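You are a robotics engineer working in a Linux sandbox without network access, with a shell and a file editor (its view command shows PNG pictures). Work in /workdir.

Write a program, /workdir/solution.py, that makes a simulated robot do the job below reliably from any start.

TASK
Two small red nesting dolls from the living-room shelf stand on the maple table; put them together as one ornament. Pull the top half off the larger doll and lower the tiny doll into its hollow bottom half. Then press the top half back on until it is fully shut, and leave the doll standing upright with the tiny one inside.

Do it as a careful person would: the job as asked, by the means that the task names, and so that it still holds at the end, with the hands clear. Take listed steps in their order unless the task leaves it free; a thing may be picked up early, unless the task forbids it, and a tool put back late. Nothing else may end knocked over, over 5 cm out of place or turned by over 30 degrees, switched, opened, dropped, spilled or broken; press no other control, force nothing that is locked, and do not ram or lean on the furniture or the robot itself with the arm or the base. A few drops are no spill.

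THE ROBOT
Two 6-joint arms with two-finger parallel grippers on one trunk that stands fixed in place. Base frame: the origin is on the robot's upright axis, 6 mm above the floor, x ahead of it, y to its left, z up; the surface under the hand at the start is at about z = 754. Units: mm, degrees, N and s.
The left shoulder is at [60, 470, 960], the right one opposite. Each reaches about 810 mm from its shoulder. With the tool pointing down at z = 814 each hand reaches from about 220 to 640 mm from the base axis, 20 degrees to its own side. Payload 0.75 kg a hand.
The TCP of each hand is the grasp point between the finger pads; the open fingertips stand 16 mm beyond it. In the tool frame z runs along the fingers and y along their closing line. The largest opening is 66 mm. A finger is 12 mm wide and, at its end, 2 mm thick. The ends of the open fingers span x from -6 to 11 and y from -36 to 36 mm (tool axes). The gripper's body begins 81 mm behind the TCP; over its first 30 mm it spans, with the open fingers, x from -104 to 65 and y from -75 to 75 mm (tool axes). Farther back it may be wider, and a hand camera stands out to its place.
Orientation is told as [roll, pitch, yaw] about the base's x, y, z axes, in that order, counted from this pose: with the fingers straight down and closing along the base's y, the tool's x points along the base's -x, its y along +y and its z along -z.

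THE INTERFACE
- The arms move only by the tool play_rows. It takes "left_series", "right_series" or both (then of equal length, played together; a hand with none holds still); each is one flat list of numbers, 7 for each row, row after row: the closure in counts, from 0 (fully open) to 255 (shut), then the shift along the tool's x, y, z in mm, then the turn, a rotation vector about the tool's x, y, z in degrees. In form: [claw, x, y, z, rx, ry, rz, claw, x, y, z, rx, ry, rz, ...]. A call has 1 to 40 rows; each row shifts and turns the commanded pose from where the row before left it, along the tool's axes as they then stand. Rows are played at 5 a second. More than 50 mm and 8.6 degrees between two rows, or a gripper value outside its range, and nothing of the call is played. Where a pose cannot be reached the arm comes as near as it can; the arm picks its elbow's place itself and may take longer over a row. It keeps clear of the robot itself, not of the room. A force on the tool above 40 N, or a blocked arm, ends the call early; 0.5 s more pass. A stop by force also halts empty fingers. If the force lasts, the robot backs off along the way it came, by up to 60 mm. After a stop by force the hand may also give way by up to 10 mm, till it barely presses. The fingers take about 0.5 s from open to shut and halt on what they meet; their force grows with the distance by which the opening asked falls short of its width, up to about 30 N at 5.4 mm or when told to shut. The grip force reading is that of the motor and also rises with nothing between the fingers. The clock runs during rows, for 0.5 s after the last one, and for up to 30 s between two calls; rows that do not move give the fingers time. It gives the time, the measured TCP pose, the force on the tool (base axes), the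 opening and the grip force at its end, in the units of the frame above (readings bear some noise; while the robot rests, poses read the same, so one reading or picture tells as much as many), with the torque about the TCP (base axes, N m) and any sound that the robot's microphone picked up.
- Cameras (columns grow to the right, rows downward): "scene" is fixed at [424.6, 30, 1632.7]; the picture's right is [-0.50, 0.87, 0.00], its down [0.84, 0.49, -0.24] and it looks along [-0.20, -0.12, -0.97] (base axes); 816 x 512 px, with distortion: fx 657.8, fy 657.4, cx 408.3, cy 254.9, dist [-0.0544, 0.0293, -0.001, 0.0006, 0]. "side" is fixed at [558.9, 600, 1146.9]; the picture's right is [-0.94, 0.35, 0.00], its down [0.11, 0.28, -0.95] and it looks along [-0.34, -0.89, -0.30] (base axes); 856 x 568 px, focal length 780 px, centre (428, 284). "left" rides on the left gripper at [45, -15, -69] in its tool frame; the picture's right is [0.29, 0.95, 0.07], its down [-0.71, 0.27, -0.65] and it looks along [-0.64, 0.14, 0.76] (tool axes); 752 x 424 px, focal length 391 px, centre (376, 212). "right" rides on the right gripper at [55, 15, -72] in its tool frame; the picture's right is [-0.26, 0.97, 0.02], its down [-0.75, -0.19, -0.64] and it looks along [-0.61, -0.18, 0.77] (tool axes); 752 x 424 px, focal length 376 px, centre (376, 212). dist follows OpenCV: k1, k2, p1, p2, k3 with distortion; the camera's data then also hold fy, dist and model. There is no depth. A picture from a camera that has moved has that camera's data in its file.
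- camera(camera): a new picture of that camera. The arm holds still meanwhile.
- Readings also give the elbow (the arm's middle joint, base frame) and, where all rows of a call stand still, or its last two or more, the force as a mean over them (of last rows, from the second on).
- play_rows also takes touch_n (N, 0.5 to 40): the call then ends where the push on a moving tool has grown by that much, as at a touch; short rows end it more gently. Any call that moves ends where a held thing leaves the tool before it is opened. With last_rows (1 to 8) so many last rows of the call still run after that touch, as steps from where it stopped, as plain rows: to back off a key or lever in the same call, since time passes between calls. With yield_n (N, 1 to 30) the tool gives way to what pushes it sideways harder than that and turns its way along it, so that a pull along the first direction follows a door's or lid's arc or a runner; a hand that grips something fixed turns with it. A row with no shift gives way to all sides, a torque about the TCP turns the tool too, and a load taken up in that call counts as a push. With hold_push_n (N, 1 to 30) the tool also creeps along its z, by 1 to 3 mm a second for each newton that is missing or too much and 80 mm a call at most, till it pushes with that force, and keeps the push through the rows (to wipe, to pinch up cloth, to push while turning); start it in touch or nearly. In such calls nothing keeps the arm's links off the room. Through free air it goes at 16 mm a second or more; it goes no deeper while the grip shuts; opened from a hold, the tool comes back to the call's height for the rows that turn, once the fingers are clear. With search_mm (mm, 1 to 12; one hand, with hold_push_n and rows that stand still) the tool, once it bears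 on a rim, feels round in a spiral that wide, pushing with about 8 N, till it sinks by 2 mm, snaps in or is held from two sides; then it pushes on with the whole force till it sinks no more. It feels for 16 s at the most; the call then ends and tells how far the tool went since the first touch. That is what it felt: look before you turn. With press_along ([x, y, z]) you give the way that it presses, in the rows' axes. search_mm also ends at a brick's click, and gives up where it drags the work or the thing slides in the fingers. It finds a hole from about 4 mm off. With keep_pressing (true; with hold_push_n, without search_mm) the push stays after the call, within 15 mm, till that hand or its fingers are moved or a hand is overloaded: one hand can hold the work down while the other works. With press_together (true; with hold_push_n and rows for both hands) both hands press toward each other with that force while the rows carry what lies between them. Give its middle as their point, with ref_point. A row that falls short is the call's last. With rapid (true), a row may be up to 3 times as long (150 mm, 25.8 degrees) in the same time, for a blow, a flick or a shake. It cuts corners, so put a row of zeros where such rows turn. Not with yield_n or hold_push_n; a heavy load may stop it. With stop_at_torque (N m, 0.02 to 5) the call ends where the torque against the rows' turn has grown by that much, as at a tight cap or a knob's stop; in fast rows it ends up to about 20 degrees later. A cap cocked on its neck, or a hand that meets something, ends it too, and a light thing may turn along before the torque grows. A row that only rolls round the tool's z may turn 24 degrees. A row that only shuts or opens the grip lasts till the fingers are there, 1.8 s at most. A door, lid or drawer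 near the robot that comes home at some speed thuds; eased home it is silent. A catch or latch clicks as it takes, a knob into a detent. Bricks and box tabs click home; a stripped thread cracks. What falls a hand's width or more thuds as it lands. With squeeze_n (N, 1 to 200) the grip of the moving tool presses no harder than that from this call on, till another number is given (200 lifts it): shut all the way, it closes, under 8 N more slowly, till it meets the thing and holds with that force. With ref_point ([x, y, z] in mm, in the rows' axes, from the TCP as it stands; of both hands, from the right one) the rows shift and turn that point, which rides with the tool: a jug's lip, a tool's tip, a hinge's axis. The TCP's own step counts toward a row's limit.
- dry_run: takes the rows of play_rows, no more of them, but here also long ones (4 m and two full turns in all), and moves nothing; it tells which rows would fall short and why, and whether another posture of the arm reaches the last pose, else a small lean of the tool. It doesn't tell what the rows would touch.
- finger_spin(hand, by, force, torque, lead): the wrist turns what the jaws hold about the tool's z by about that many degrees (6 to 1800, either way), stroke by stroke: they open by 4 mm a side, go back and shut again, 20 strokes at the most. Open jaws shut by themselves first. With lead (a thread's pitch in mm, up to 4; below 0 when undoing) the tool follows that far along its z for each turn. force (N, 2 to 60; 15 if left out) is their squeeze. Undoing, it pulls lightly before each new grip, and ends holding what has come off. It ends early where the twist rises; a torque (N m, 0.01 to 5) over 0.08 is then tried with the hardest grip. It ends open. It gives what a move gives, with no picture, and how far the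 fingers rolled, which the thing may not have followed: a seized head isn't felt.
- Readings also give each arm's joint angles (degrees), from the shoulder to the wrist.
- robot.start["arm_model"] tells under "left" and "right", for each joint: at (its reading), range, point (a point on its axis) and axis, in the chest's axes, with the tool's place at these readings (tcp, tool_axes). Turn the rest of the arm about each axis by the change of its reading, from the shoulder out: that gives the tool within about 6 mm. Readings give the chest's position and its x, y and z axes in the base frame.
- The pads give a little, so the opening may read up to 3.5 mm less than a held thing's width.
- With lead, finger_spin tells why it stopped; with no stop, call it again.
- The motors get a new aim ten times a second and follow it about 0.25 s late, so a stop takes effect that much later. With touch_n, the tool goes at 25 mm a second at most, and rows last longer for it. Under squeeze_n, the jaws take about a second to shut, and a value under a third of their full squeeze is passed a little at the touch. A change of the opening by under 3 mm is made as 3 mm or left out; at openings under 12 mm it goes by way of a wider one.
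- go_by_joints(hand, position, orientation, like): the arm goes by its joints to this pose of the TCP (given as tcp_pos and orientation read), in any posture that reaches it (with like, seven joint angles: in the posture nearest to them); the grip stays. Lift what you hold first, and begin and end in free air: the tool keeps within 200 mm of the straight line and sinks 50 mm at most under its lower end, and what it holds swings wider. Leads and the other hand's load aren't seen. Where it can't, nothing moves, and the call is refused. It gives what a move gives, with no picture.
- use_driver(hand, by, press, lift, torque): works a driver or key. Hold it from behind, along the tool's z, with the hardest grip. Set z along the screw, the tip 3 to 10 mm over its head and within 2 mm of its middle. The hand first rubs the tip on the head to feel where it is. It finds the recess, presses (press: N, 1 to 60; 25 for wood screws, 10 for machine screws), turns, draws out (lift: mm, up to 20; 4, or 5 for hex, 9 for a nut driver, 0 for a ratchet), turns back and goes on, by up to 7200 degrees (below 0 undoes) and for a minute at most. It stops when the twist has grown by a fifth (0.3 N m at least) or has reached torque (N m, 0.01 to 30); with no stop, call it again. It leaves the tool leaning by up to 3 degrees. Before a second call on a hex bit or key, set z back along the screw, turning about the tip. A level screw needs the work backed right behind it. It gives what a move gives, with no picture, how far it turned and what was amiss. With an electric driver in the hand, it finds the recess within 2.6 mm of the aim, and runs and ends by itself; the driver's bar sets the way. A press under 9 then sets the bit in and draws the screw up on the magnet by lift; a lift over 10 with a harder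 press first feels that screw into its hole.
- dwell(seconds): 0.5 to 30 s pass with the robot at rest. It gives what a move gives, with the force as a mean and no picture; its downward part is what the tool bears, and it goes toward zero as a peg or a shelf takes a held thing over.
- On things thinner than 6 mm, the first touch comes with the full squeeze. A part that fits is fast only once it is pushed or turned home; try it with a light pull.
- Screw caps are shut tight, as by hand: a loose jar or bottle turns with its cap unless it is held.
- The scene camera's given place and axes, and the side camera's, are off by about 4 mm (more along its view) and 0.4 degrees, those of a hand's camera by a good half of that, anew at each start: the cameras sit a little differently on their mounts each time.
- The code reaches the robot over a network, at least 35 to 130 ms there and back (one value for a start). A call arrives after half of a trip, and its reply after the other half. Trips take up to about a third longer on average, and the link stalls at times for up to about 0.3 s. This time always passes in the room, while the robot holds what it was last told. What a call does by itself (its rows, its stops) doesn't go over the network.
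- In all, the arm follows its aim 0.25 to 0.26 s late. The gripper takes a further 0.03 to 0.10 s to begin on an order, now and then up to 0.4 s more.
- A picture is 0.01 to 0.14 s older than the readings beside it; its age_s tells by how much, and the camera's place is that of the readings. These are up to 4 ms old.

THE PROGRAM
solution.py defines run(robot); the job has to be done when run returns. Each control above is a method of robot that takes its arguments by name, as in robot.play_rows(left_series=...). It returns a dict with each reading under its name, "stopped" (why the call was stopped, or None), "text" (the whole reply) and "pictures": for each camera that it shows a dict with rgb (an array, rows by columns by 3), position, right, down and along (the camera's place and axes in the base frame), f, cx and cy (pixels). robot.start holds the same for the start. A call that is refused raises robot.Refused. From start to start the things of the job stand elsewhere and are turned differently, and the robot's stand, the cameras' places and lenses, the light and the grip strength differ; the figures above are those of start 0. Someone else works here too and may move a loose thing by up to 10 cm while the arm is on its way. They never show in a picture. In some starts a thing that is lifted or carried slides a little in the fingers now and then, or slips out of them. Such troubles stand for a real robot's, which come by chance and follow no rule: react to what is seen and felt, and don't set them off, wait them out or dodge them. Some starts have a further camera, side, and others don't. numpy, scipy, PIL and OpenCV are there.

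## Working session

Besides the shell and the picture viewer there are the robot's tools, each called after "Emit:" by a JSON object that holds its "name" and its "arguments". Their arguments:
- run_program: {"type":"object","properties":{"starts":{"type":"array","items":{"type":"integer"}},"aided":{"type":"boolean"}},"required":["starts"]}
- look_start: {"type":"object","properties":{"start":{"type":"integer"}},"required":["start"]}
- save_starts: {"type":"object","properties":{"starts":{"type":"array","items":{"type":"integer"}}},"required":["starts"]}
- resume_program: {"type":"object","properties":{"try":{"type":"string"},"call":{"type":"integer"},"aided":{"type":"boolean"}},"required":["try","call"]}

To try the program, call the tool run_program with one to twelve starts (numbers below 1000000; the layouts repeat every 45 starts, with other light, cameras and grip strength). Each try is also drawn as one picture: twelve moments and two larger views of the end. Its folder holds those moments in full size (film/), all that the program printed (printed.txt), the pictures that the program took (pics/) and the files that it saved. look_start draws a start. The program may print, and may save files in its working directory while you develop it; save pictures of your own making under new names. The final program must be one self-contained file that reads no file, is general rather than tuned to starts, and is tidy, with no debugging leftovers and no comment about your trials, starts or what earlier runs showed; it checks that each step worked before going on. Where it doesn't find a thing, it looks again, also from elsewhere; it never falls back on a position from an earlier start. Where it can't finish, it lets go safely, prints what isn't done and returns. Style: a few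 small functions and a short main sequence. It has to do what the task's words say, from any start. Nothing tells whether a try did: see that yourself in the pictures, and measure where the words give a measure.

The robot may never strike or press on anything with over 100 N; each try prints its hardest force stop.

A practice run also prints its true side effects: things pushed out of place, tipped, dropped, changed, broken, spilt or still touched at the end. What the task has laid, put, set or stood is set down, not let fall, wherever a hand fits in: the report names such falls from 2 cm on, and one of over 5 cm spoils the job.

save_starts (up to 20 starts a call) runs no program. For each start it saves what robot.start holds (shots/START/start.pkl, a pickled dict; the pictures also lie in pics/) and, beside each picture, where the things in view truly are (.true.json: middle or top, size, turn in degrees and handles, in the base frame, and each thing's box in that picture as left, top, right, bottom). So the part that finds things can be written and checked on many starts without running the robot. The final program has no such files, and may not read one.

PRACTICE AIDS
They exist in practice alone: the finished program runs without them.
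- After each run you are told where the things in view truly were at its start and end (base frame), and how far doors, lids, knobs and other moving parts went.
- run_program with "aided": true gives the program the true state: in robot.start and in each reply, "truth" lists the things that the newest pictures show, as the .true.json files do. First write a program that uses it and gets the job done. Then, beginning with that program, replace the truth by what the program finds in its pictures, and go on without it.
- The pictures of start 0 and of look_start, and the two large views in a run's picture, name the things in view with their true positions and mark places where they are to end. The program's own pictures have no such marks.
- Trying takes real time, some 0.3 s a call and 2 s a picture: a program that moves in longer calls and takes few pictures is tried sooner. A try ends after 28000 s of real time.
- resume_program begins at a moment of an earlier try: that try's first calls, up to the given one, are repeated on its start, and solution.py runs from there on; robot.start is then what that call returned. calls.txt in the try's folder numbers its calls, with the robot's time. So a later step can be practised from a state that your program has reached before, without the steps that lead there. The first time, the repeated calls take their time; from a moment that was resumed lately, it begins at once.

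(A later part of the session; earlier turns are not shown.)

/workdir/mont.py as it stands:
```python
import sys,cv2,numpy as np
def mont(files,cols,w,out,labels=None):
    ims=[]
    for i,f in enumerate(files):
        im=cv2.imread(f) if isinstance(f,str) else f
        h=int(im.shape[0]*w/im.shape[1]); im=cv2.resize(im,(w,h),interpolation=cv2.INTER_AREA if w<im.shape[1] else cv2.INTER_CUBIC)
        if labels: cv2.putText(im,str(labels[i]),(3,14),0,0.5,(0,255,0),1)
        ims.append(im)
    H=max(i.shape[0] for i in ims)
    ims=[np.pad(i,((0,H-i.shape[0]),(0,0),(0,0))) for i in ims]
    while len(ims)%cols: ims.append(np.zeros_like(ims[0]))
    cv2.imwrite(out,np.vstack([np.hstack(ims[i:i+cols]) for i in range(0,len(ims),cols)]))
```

View /workdir/pics/m.png

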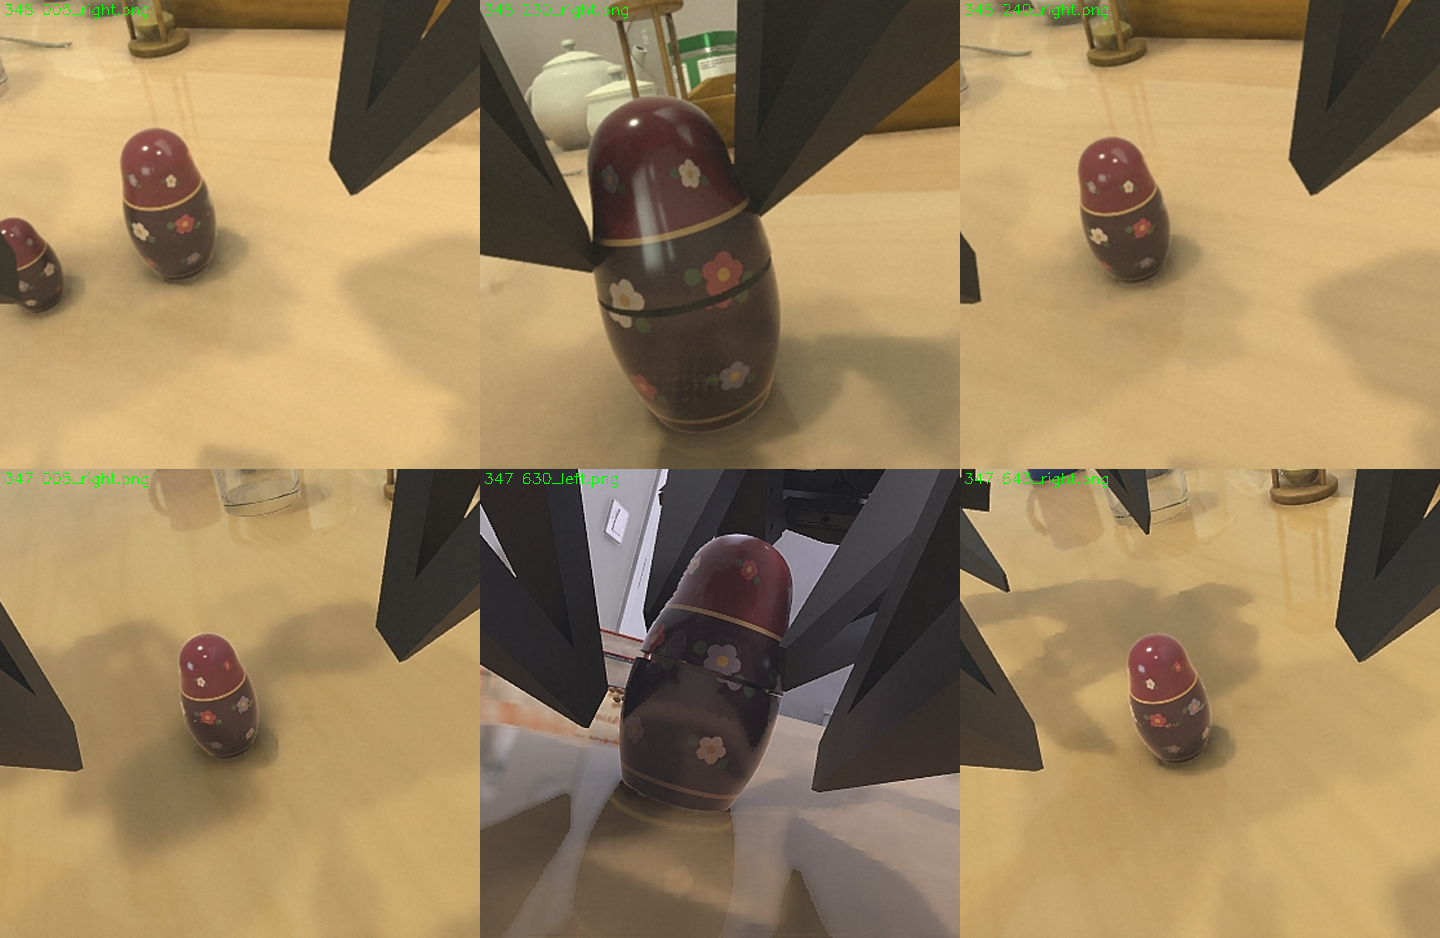

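View /workdir/runs/102_start347/film.png

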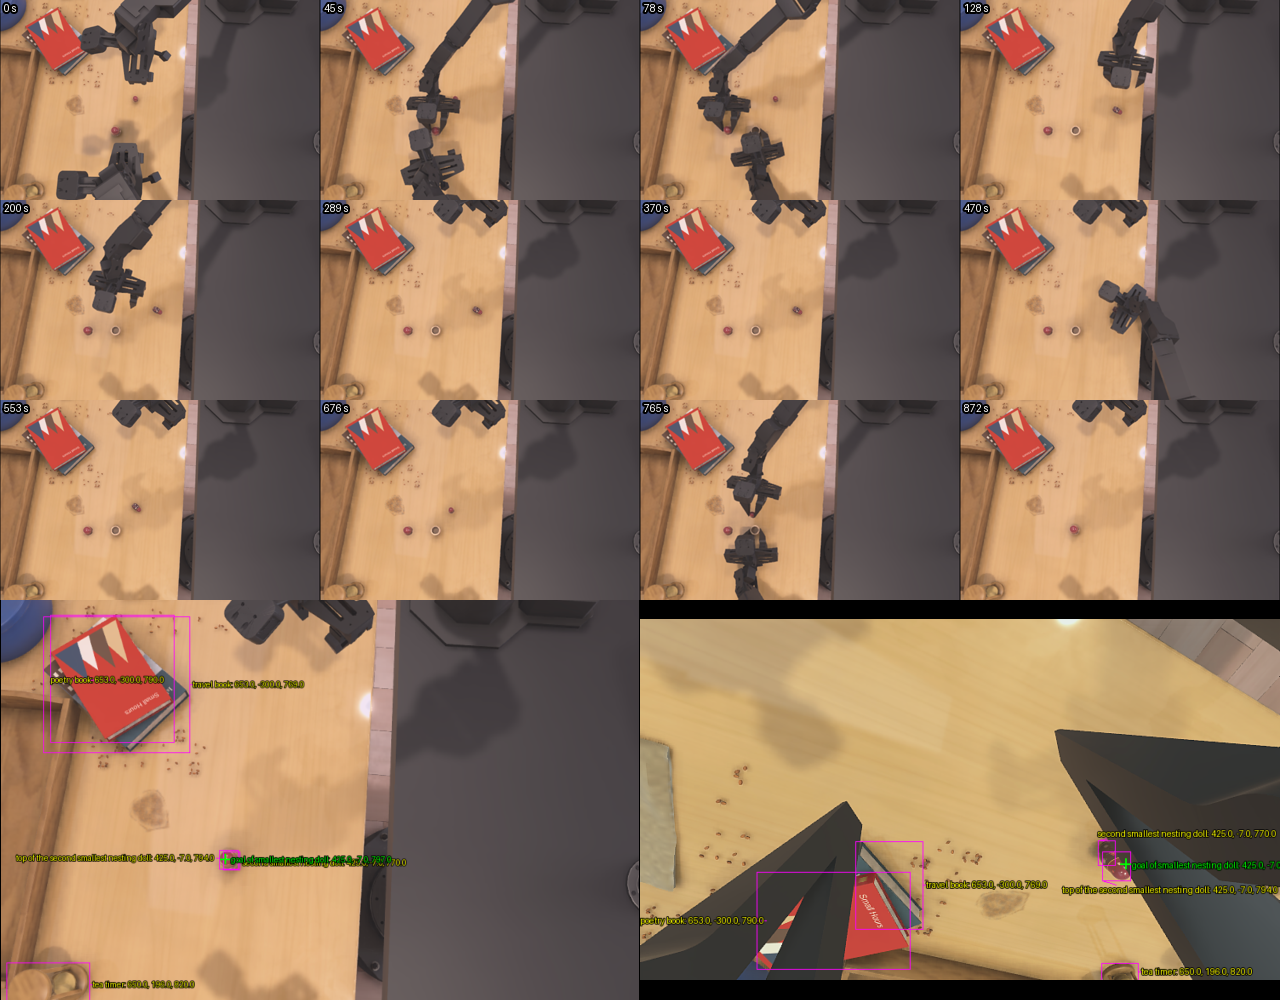

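Emit:
{"name": "run_program", "arguments": {"starts": [349,350,351,352,353,355,356,357,358,361,381,399]}}

```text
start 349: the program ran to its end; ended at 237 s after 188 calls; force stops 0; side effects: none; picture: runs/103_start349/film.png
truly, at the start (base frame, mm): second smallest nesting doll middle [439.0, 12.0, 770.0], turned 72.0 degrees; smallest nesting doll middle [432.0, -65.0, 774.0], turned 31.0 degrees; top of the second smallest nesting doll middle [439.0, 12.0, 795.0], turned 72.0 degrees; poetry book middle [602.0, -333.0, 789.0], turned 71.0 degrees; travel book middle [602.0, -333.0, 768.0], turned 83.0 degrees
truly, at the end (base frame, mm): second smallest nesting doll middle [437.0, 10.0, 770.0], turned 72.0 degrees; smallest nesting doll middle [436.0, 9.0, 777.0], turned 58.0 degrees; top of the second smallest nesting doll middle [437.0, 10.0, 795.0], turned 71.0 degrees; poetry book middle [602.0, -333.0, 789.0], turned 71.0 degrees; travel book middle [602.0, -333.0, 768.0], turned 83.0 degrees; tumbler middle [628.0, 298.0, 802.0], turned 84.0 degrees; tea timer middle [689.0, 174.0, 819.0], turned 79.0 degrees
Done: the doll stands shut, with the tiny one inside.

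start 350: the program ran to its end; ended at 194 s after 170 calls; force stops 0; side effects: none; picture: runs/103_start350/film.png
truly, at the start (base frame, mm): second smallest nesting doll middle [431.0, 22.0, 768.0], turned 102.0 degrees; smallest nesting doll middle [566.0, -51.0, 772.0], turned 7.0 degrees; top of the second smallest nesting doll middle [431.0, 22.0, 792.0], turned 102.0 degrees; poetry book middle [570.0, -320.0, 787.0], turned 62.0 degrees; travel book middle [570.0, -320.0, 766.0], turned 75.0 degrees
truly, at the end (base frame, mm): second smallest nesting doll middle [432.0, 20.0, 768.0], turned 106.0 degrees; smallest nesting doll middle [433.0, 20.0, 775.0], turned 16.0 degrees; poetry book middle [570.0, -320.0, 787.0], turned 62.0 degrees; tumbler middle [553.0, 380.0, 800.0], turned 144.0 degrees; travel book middle [570.0, -320.0, 766.0], turned 75.0 degrees; top of the second smallest nesting doll middle [432.0, 20.0, 792.0], turned 101.0 degrees; mug middle [621.0, 461.0, 802.0], turned 169.0 degrees; mug middle [572.0, 555.0, 802.0], turned -154.0 degrees
Done: the doll stands shut, with the tiny one inside.

start 351: the program ran to its end; ended at 291 s after 244 calls; force stops 1, the hardest at 40 N; side effects: none; picture: runs/103_start351/film.png
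truly, at the start (base frame, mm): second smallest nesting doll middle [447.0, 138.0, 769.0], turned 101.0 degrees; smallest nesting doll middle [528.0, 13.0, 773.0], turned -7.0 degrees; top of the second smallest nesting doll middle [447.0, 138.0, 794.0], turned 101.0 degrees; poetry book middle [622.0, -121.0, 788.0], turned 63.0 degrees; travel book middle [622.0, -121.0, 767.0], turned 76.0 degrees; tea timer middle [673.0, 294.0, 818.0], turned 53.0 degrees; tumbler middle [603.0, 444.0, 801.0], turned 57.0 degrees
truly, at the end (base frame, mm): second smallest nesting doll middle [445.0, 135.0, 769.0], turned 100.0 degrees; smallest nesting doll middle [446.0, 135.0, 777.0], turned 32.0 degrees; top of the second smallest nesting doll middle [445.0, 135.0, 794.0], turned 106.0 degrees; tumbler middle [603.0, 444.0, 801.0], turned 57.0 degrees; tea timer middle [673.0, 294.0, 818.0], turned 53.0 degrees; poetry book middle [622.0, -121.0, 788.0], turned 63.0 degrees; travel book middle [622.0, -121.0, 767.0], turned 76.0 degrees
Trouble: stopped in row 6 (right hand): the force on the tool passed its limit at 40 N (the readings are from after the stop); the commanded pose is now the measured one
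Done: the doll stands shut, with the tiny one inside.

start 352: the program ran to its end; ended at 225 s after 179 calls; force stops 0; side effects: none; picture: runs/103_start352/film.png
truly, at the start (base frame, mm): second smallest nesting doll middle [484.0, 90.0, 769.0], turned 88.0 degrees; smallest nesting doll middle [487.0, -65.0, 773.0], turned -89.0 degrees; top of the second smallest nesting doll middle [484.0, 90.0, 796.0], turned 88.0 degrees; tumbler middle [555.0, 390.0, 800.0], turned 142.0 degrees; tea timer middle [706.0, 266.0, 817.0], turned 98.0 degrees
truly, at the end (base frame, mm): second smallest nesting doll middle [486.0, 87.0, 769.0], turned 91.0 degrees; smallest nesting doll middle [486.0, 87.0, 777.0], turned -93.0 degrees; top of the second smallest nesting doll middle [486.0, 87.0, 796.0], turned 91.0 degrees; tumbler middle [555.0, 390.0, 800.0], turned 142.0 degrees; poetry book middle [632.0, -238.0, 787.0], turned 41.0 degrees; travel book middle [632.0, -238.0, 766.0], turned 54.0 degrees
Done: the doll stands shut, with the tiny one inside.

start 353: the program ran to its end; ended at 309 s after 262 calls; force stops 0; side effects: none; picture: runs/103_start353/film.png
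truly, at the start (base frame, mm): second smallest nesting doll middle [519.0, 63.0, 779.0], turned 84.0 degrees; smallest nesting doll middle [397.0, -38.0, 783.0], turned -52.0 degrees; top of the second smallest nesting doll middle [519.0, 63.0, 806.0], turned 84.0 degrees; tumbler middle [626.0, 349.0, 811.0], turned 129.0 degrees; tea timer middle [769.0, 231.0, 827.0], turned 47.0 degrees
truly, at the end (base frame, mm): second smallest nesting doll middle [515.0, 59.0, 779.0], turned 96.0 degrees; smallest nesting doll middle [514.0, 60.0, 788.0], turned 0.0 degrees; top of the second smallest nesting doll middle [515.0, 59.0, 806.0], turned 84.0 degrees; tumbler middle [626.0, 349.0, 811.0], turned 129.0 degrees; poetry book middle [665.0, -246.0, 798.0], turned 82.0 degrees; travel book middle [665.0, -246.0, 777.0], turned 95.0 degrees
Trouble: the tiny doll has been moved
Done: the doll stands shut, with the tiny one inside.

start 355: the program ran to its end; ended at 249 s after 190 calls; force stops 0; side effects: none; picture: runs/103_start355/film.png
truly, at the start (base frame, mm): second smallest nesting doll middle [443.0, 40.0, 766.0], turned 77.0 degrees; smallest nesting doll middle [323.0, -89.0, 770.0], turned 34.0 degrees; top of the second smallest nesting doll middle [443.0, 40.0, 792.0], turned 77.0 degrees; poetry book middle [673.0, -304.0, 786.0], turned 103.0 degrees; travel book middle [673.0, -304.0, 765.0], turned 116.0 degrees; tumbler middle [505.0, 374.0, 799.0], turned 101.0 degrees; tea timer middle [648.0, 194.0, 815.0], turned 51.0 degrees
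truly, at the end (base frame, mm): second smallest nesting doll middle [445.0, 36.0, 766.0], turned 82.0 degrees; smallest nesting doll middle [444.0, 36.0, 774.0], turned 45.0 degrees; tumbler middle [505.0, 374.0, 799.0], turned 101.0 degrees; top of the second smallest nesting doll middle [445.0, 36.0, 792.0], turned 78.0 degrees; tea timer middle [648.0, 194.0, 815.0], turned 51.0 degrees; poetry book middle [673.0, -304.0, 786.0], turned 103.0 degrees; travel book middle [673.0, -304.0, 765.0], turned 116.0 degrees; mug middle [602.0, 518.0, 800.0], turned 168.0 degrees
Trouble: the right camera does not show the tiny doll where it should be
Done: the doll stands shut, with the tiny one inside.

start 356: the program ran to its end; ended at 222 s after 182 calls; force stops 0; side effects: none; picture: runs/103_start356/film.png
truly, at the start (base frame, mm): second smallest nesting doll middle [500.0, -28.0, 776.0], turned 92.0 degrees; smallest nesting doll middle [504.0, -209.0, 780.0], turned -12.0 degrees; top of the second smallest nesting doll middle [500.0, -28.0, 802.0], turned 92.0 degrees; tumbler middle [670.0, 273.0, 809.0], turned 125.0 degrees; poetry book middle [623.0, -300.0, 796.0], turned 35.0 degrees
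truly, at the end (base frame, mm): second smallest nesting doll middle [499.0, -34.0, 776.0], turned 93.0 degrees; smallest nesting doll middle [500.0, -35.0, 784.0], turned 59.0 degrees; top of the second smallest nesting doll middle [499.0, -34.0, 802.0], turned 92.0 degrees; poetry book middle [623.0, -300.0, 796.0], turned 35.0 degrees; travel book middle [623.0, -301.0, 775.0], turned 48.0 degrees; tumbler middle [670.0, 273.0, 809.0], turned 125.0 degrees
Done: the doll stands shut, with the tiny one inside.

start 357: the program ran to its end; ended at 220 s after 187 calls; force stops 0; side effects: none; picture: runs/103_start357/film.png
truly, at the start (base frame, mm): second smallest nesting doll middle [473.0, 44.0, 777.0], turned 70.0 degrees; smallest nesting doll middle [341.0, 25.0, 781.0], turned -109.0 degrees; top of the second smallest nesting doll middle [473.0, 44.0, 802.0], turned 70.0 degrees; poetry book middle [615.0, -314.0, 796.0], turned 32.0 degrees; travel book middle [615.0, -314.0, 775.0], turned 45.0 degrees
truly, at the end (base frame, mm): second smallest nesting doll middle [475.0, 49.0, 777.0], turned 68.0 degrees; smallest nesting doll middle [476.0, 49.0, 784.0], turned -112.0 degrees; top of the second smallest nesting doll middle [475.0, 49.0, 802.0], turned 73.0 degrees; poetry book middle [615.0, -314.0, 796.0], turned 32.0 degrees; travel book middle [615.0, -314.0, 775.0], turned 45.0 degrees; tumbler middle [648.0, 382.0, 809.0], turned 144.0 degrees
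Done: the doll stands shut, with the tiny one inside.

start 358: the program ran to its end; ended at 220 s after 185 calls; force stops 0; side effects: none; picture: runs/103_start358/film.png
truly, at the start (base frame, mm): second smallest nesting doll middle [445.0, 18.0, 769.0], turned 88.0 degrees; smallest nesting doll middle [485.0, -66.0, 773.0], turned 37.0 degrees; top of the second smallest nesting doll middle [445.0, 18.0, 794.0], turned 88.0 degrees; tea timer middle [674.0, 206.0, 819.0], turned 39.0 degrees; poetry book middle [628.0, -328.0, 789.0], turned 63.0 degrees; tumbler middle [618.0, 355.0, 802.0], turned 99.0 degrees; travel book middle [628.0, -328.0, 768.0], turned 76.0 degrees
truly, at the end (base frame, mm): second smallest nesting doll middle [444.0, 17.0, 769.0], turned 85.0 degrees; smallest nesting doll middle [445.0, 17.0, 777.0], turned 39.0 degrees; top of the second smallest nesting doll middle [444.0, 17.0, 794.0], turned 86.0 degrees; poetry book middle [628.0, -328.0, 789.0], turned 63.0 degrees; tumbler middle [618.0, 355.0, 802.0], turned 99.0 degrees; travel book middle [628.0, -328.0, 768.0], turned 76.0 degrees; tea timer middle [674.0, 206.0, 819.0], turned 39.0 degrees; mug middle [635.0, 455.0, 804.0], turned -161.0 degrees
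Done: the doll stands shut, with the tiny one inside.

start 361: the program ran to its end; ended at 260 s after 221 calls; force stops 0; side effects: none; picture: runs/103_start361/film.png
truly, at the start (base frame, mm): second smallest nesting doll middle [508.0, -58.0, 773.0], turned 72.0 degrees; smallest nesting doll middle [468.0, -21.0, 777.0], turned -59.0 degrees; top of the second smallest nesting doll middle [508.0, -58.0, 798.0], turned 72.0 degrees; poetry book middle [613.0, -391.0, 794.0], turned 46.0 degrees; travel book middle [613.0, -391.0, 773.0], turned 59.0 degrees
truly, at the end (base frame, mm): second smallest nesting doll middle [512.0, -55.0, 773.0], turned 114.0 degrees; smallest nesting doll middle [513.0, -55.0, 781.0], turned -27.0 degrees; top of the second smallest nesting doll middle [512.0, -55.0, 798.0], turned 66.0 degrees; poetry book middle [613.0, -391.0, 794.0], turned 46.0 degrees; travel book middle [613.0, -391.0, 773.0], turned 59.0 degrees
Done: the doll stands shut, with the tiny one inside.

start 381: the program ran to its end; ended at 240 s after 195 calls; force stops 0; side effects: none; picture: runs/103_start381/film.png
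truly, at the start (base frame, mm): second smallest nesting doll middle [524.0, -723.0, 777.0], turned 52.0 degrees; smallest nesting doll middle [461.0, -798.0, 781.0], turned 155.0 degrees; poetry book middle [429.0, -1021.0, 795.0], turned 82.0 degrees; travel book middle [429.0, -1021.0, 774.0], turned 94.0 degrees; top of the second smallest nesting doll middle [524.0, -723.0, 805.0], turned 52.0 degrees
truly, at the end (base frame, mm): second smallest nesting doll middle [523.0, -721.0, 777.0], turned 42.0 degrees; smallest nesting doll middle [522.0, -721.0, 785.0], turned 155.0 degrees
Done: the doll stands shut, with the tiny one inside.

start 399: the program ran to its end; ended at 283 s after 231 calls; force stops 0; side effects: none; picture: runs/103_start399/film.png
truly, at the start (base frame, mm): second smallest nesting doll middle [423.0, 1.0, 775.0], turned 106.0 degrees; smallest nesting doll middle [380.0, 9.0, 780.0], turned 28.0 degrees; top of the second smallest nesting doll middle [423.0, 1.0, 802.0], turned 106.0 degrees; poetry book middle [582.0, -264.0, 794.0], turned 99.0 degrees; travel book middle [582.0, -264.0, 773.0], turned 112.0 degrees; tumbler middle [551.0, 258.0, 807.0], turned 97.0 degrees
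truly, at the end (base frame, mm): second smallest nesting doll middle [423.0, -4.0, 775.0], turned 96.0 degrees; smallest nesting doll middle [424.0, -5.0, 784.0], turned 37.0 degrees; tumbler middle [551.0, 258.0, 807.0], turned 97.0 degrees; poetry book middle [582.0, -264.0, 794.0], turned 99.0 degrees; travel book middle [582.0, -264.0, 773.0], turned 112.0 degrees; top of the second smallest nesting doll middle [423.0, -4.0, 802.0], turned 95.0 degrees; mug middle [586.0, 426.0, 809.0], turned -149.0 degrees; mug middle [573.0, 568.0, 809.0], turned -167.0 degrees; tea timer middle [675.0, 108.0, 824.0], turned 139.0 degrees
Done: the doll stands shut, with the tiny one inside.
```

```bash
cd /workdir && md5sum solution.py runs/103_start351/solution.py && grep -n -i 'stop' runs/103_start351/calls.txt runs/102_start342/calls.txt | cut -c1-160; for r in 103_start351 102_start342; do ls runs/$r/pics | grep png | sed 's/.png//; s/_\(.\).*/\1/' | tr '\n' ' '; echo; done; python3 - <<'E'
import glob,cv2,os
from mont import mont
ims=[];L=[]
def add(f):
    im=cv2.imread(f); ims.append(cv2.resize(im[:,100:-100] if 'scene' in f else im[::-1,::-1][:,110:-110].copy(),(532,424))); L.append(f.split('start')[1].replace('/pics/',' ')[:-4])
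F=sorted(glob.glob('runs/103_start381/pics/*right.png')); add(F[1]); add(F[-1])
F=[f for f in sorted(glob.glob('runs/103_start351/pics/*.png')) if '000_' not in f]
k=[i for i,f in enumerate(F) if 'scene' in f]
for f in F[k[1]-2:k[1]+14]: add(f)
F=[f for f in sorted(glob.glob('runs/102_start342/pics/*.png')) if '000_' not in f]
k=[i for i,f in enumerate(F) if 'scene' in f]
for i in k[2:]: add(F[i-1]); add(F[i])
mont(ims[:30],6,260,'pics/m.png',L)
a=[cv2.imread(f)[::-1,::-1][110:330,260:440] for f in (sorted(glob.glob('runs/103_start381/pics/*right.png'))[i] for i in (1,-1))]
cv2.imwrite('pics/m2.png',cv2.resize(cv2.hconcat(a),None,fx=2.5,fy=2.5,interpolation=cv2.INTER_CUBIC))
E
```

```text
13b36f562da9f775900b8484f7a2350c  solution.py
13b36f562da9f775900b8484f7a2350c  runs/103_start351/solution.py
000l 000r 000s 000s 001s 005r 008r 014r 021r 025r 038r 044l 050l 052l 057l 060l 061r 087s 091r 095r 099r 102r 109l 112l 117l 126l 129l 130r 134r 135l 136s 139r 150s 153r 156r 159r 163r 169r 170l 172r 173l 175r 176l 184l 185s 188r 191r 197r 201r 207r 208l 211r 212l 214r 215l 216r 217l 220r 221l 223r 224l 228r 229l 238r 239l 250r 251l 254r 255l 258r 259l 273r 
000l 000r 000s 000s 001s 005r 010r 014r 027r 030r 037r 041r 055r 057r 064l 067l 070l 079l 083l 084r 087r 088l 099l 100l 108s 111r 116r 120r 123r 129l 133l 142l 145l 148l 149r 153r 154l 155s 161r 173s 176r 180r 183r 187r 193r 194l 197r 198l 202r 203l 216l 217s 221s 224r 227r 229r 240r 246r 247l 250r 251l 257r 258l 259r 260l 262r 263l 265r 266l 278r 279l 290r 291l 293r 294l 298r 299l 301r 302l 316r 
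```

View /workdir/pics/m.png

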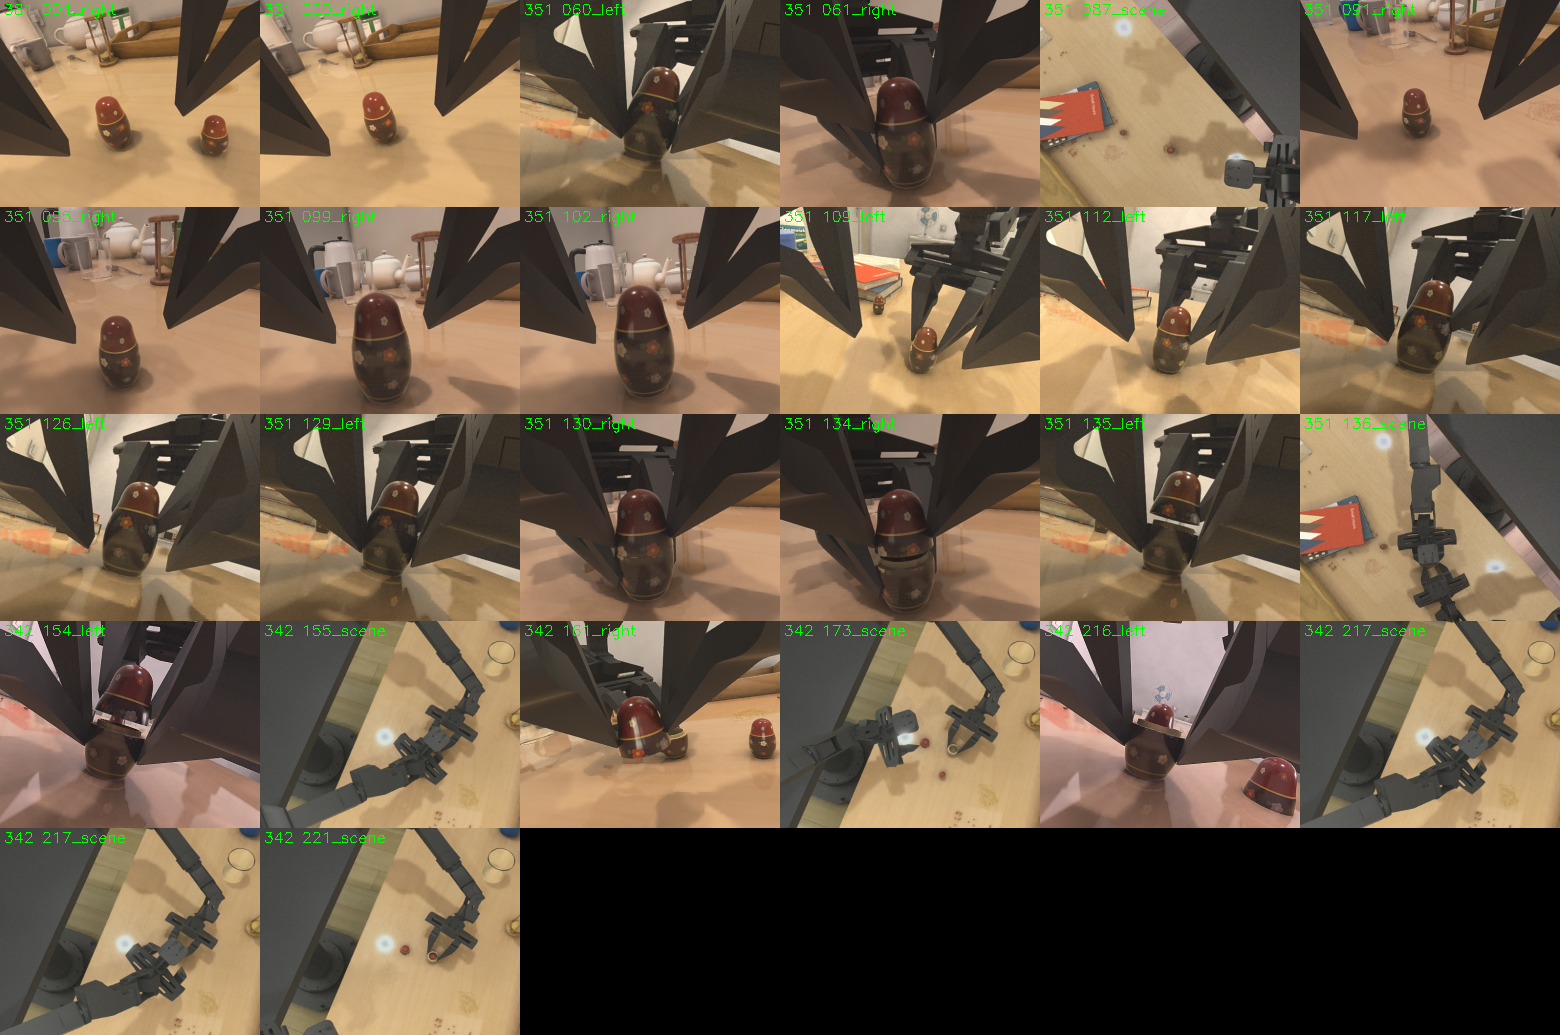

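View /workdir/pics/m2.png

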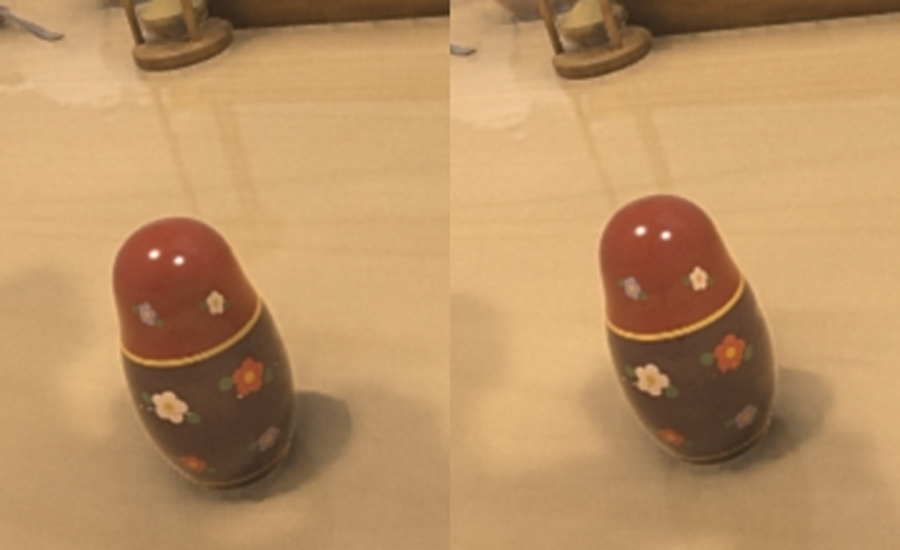

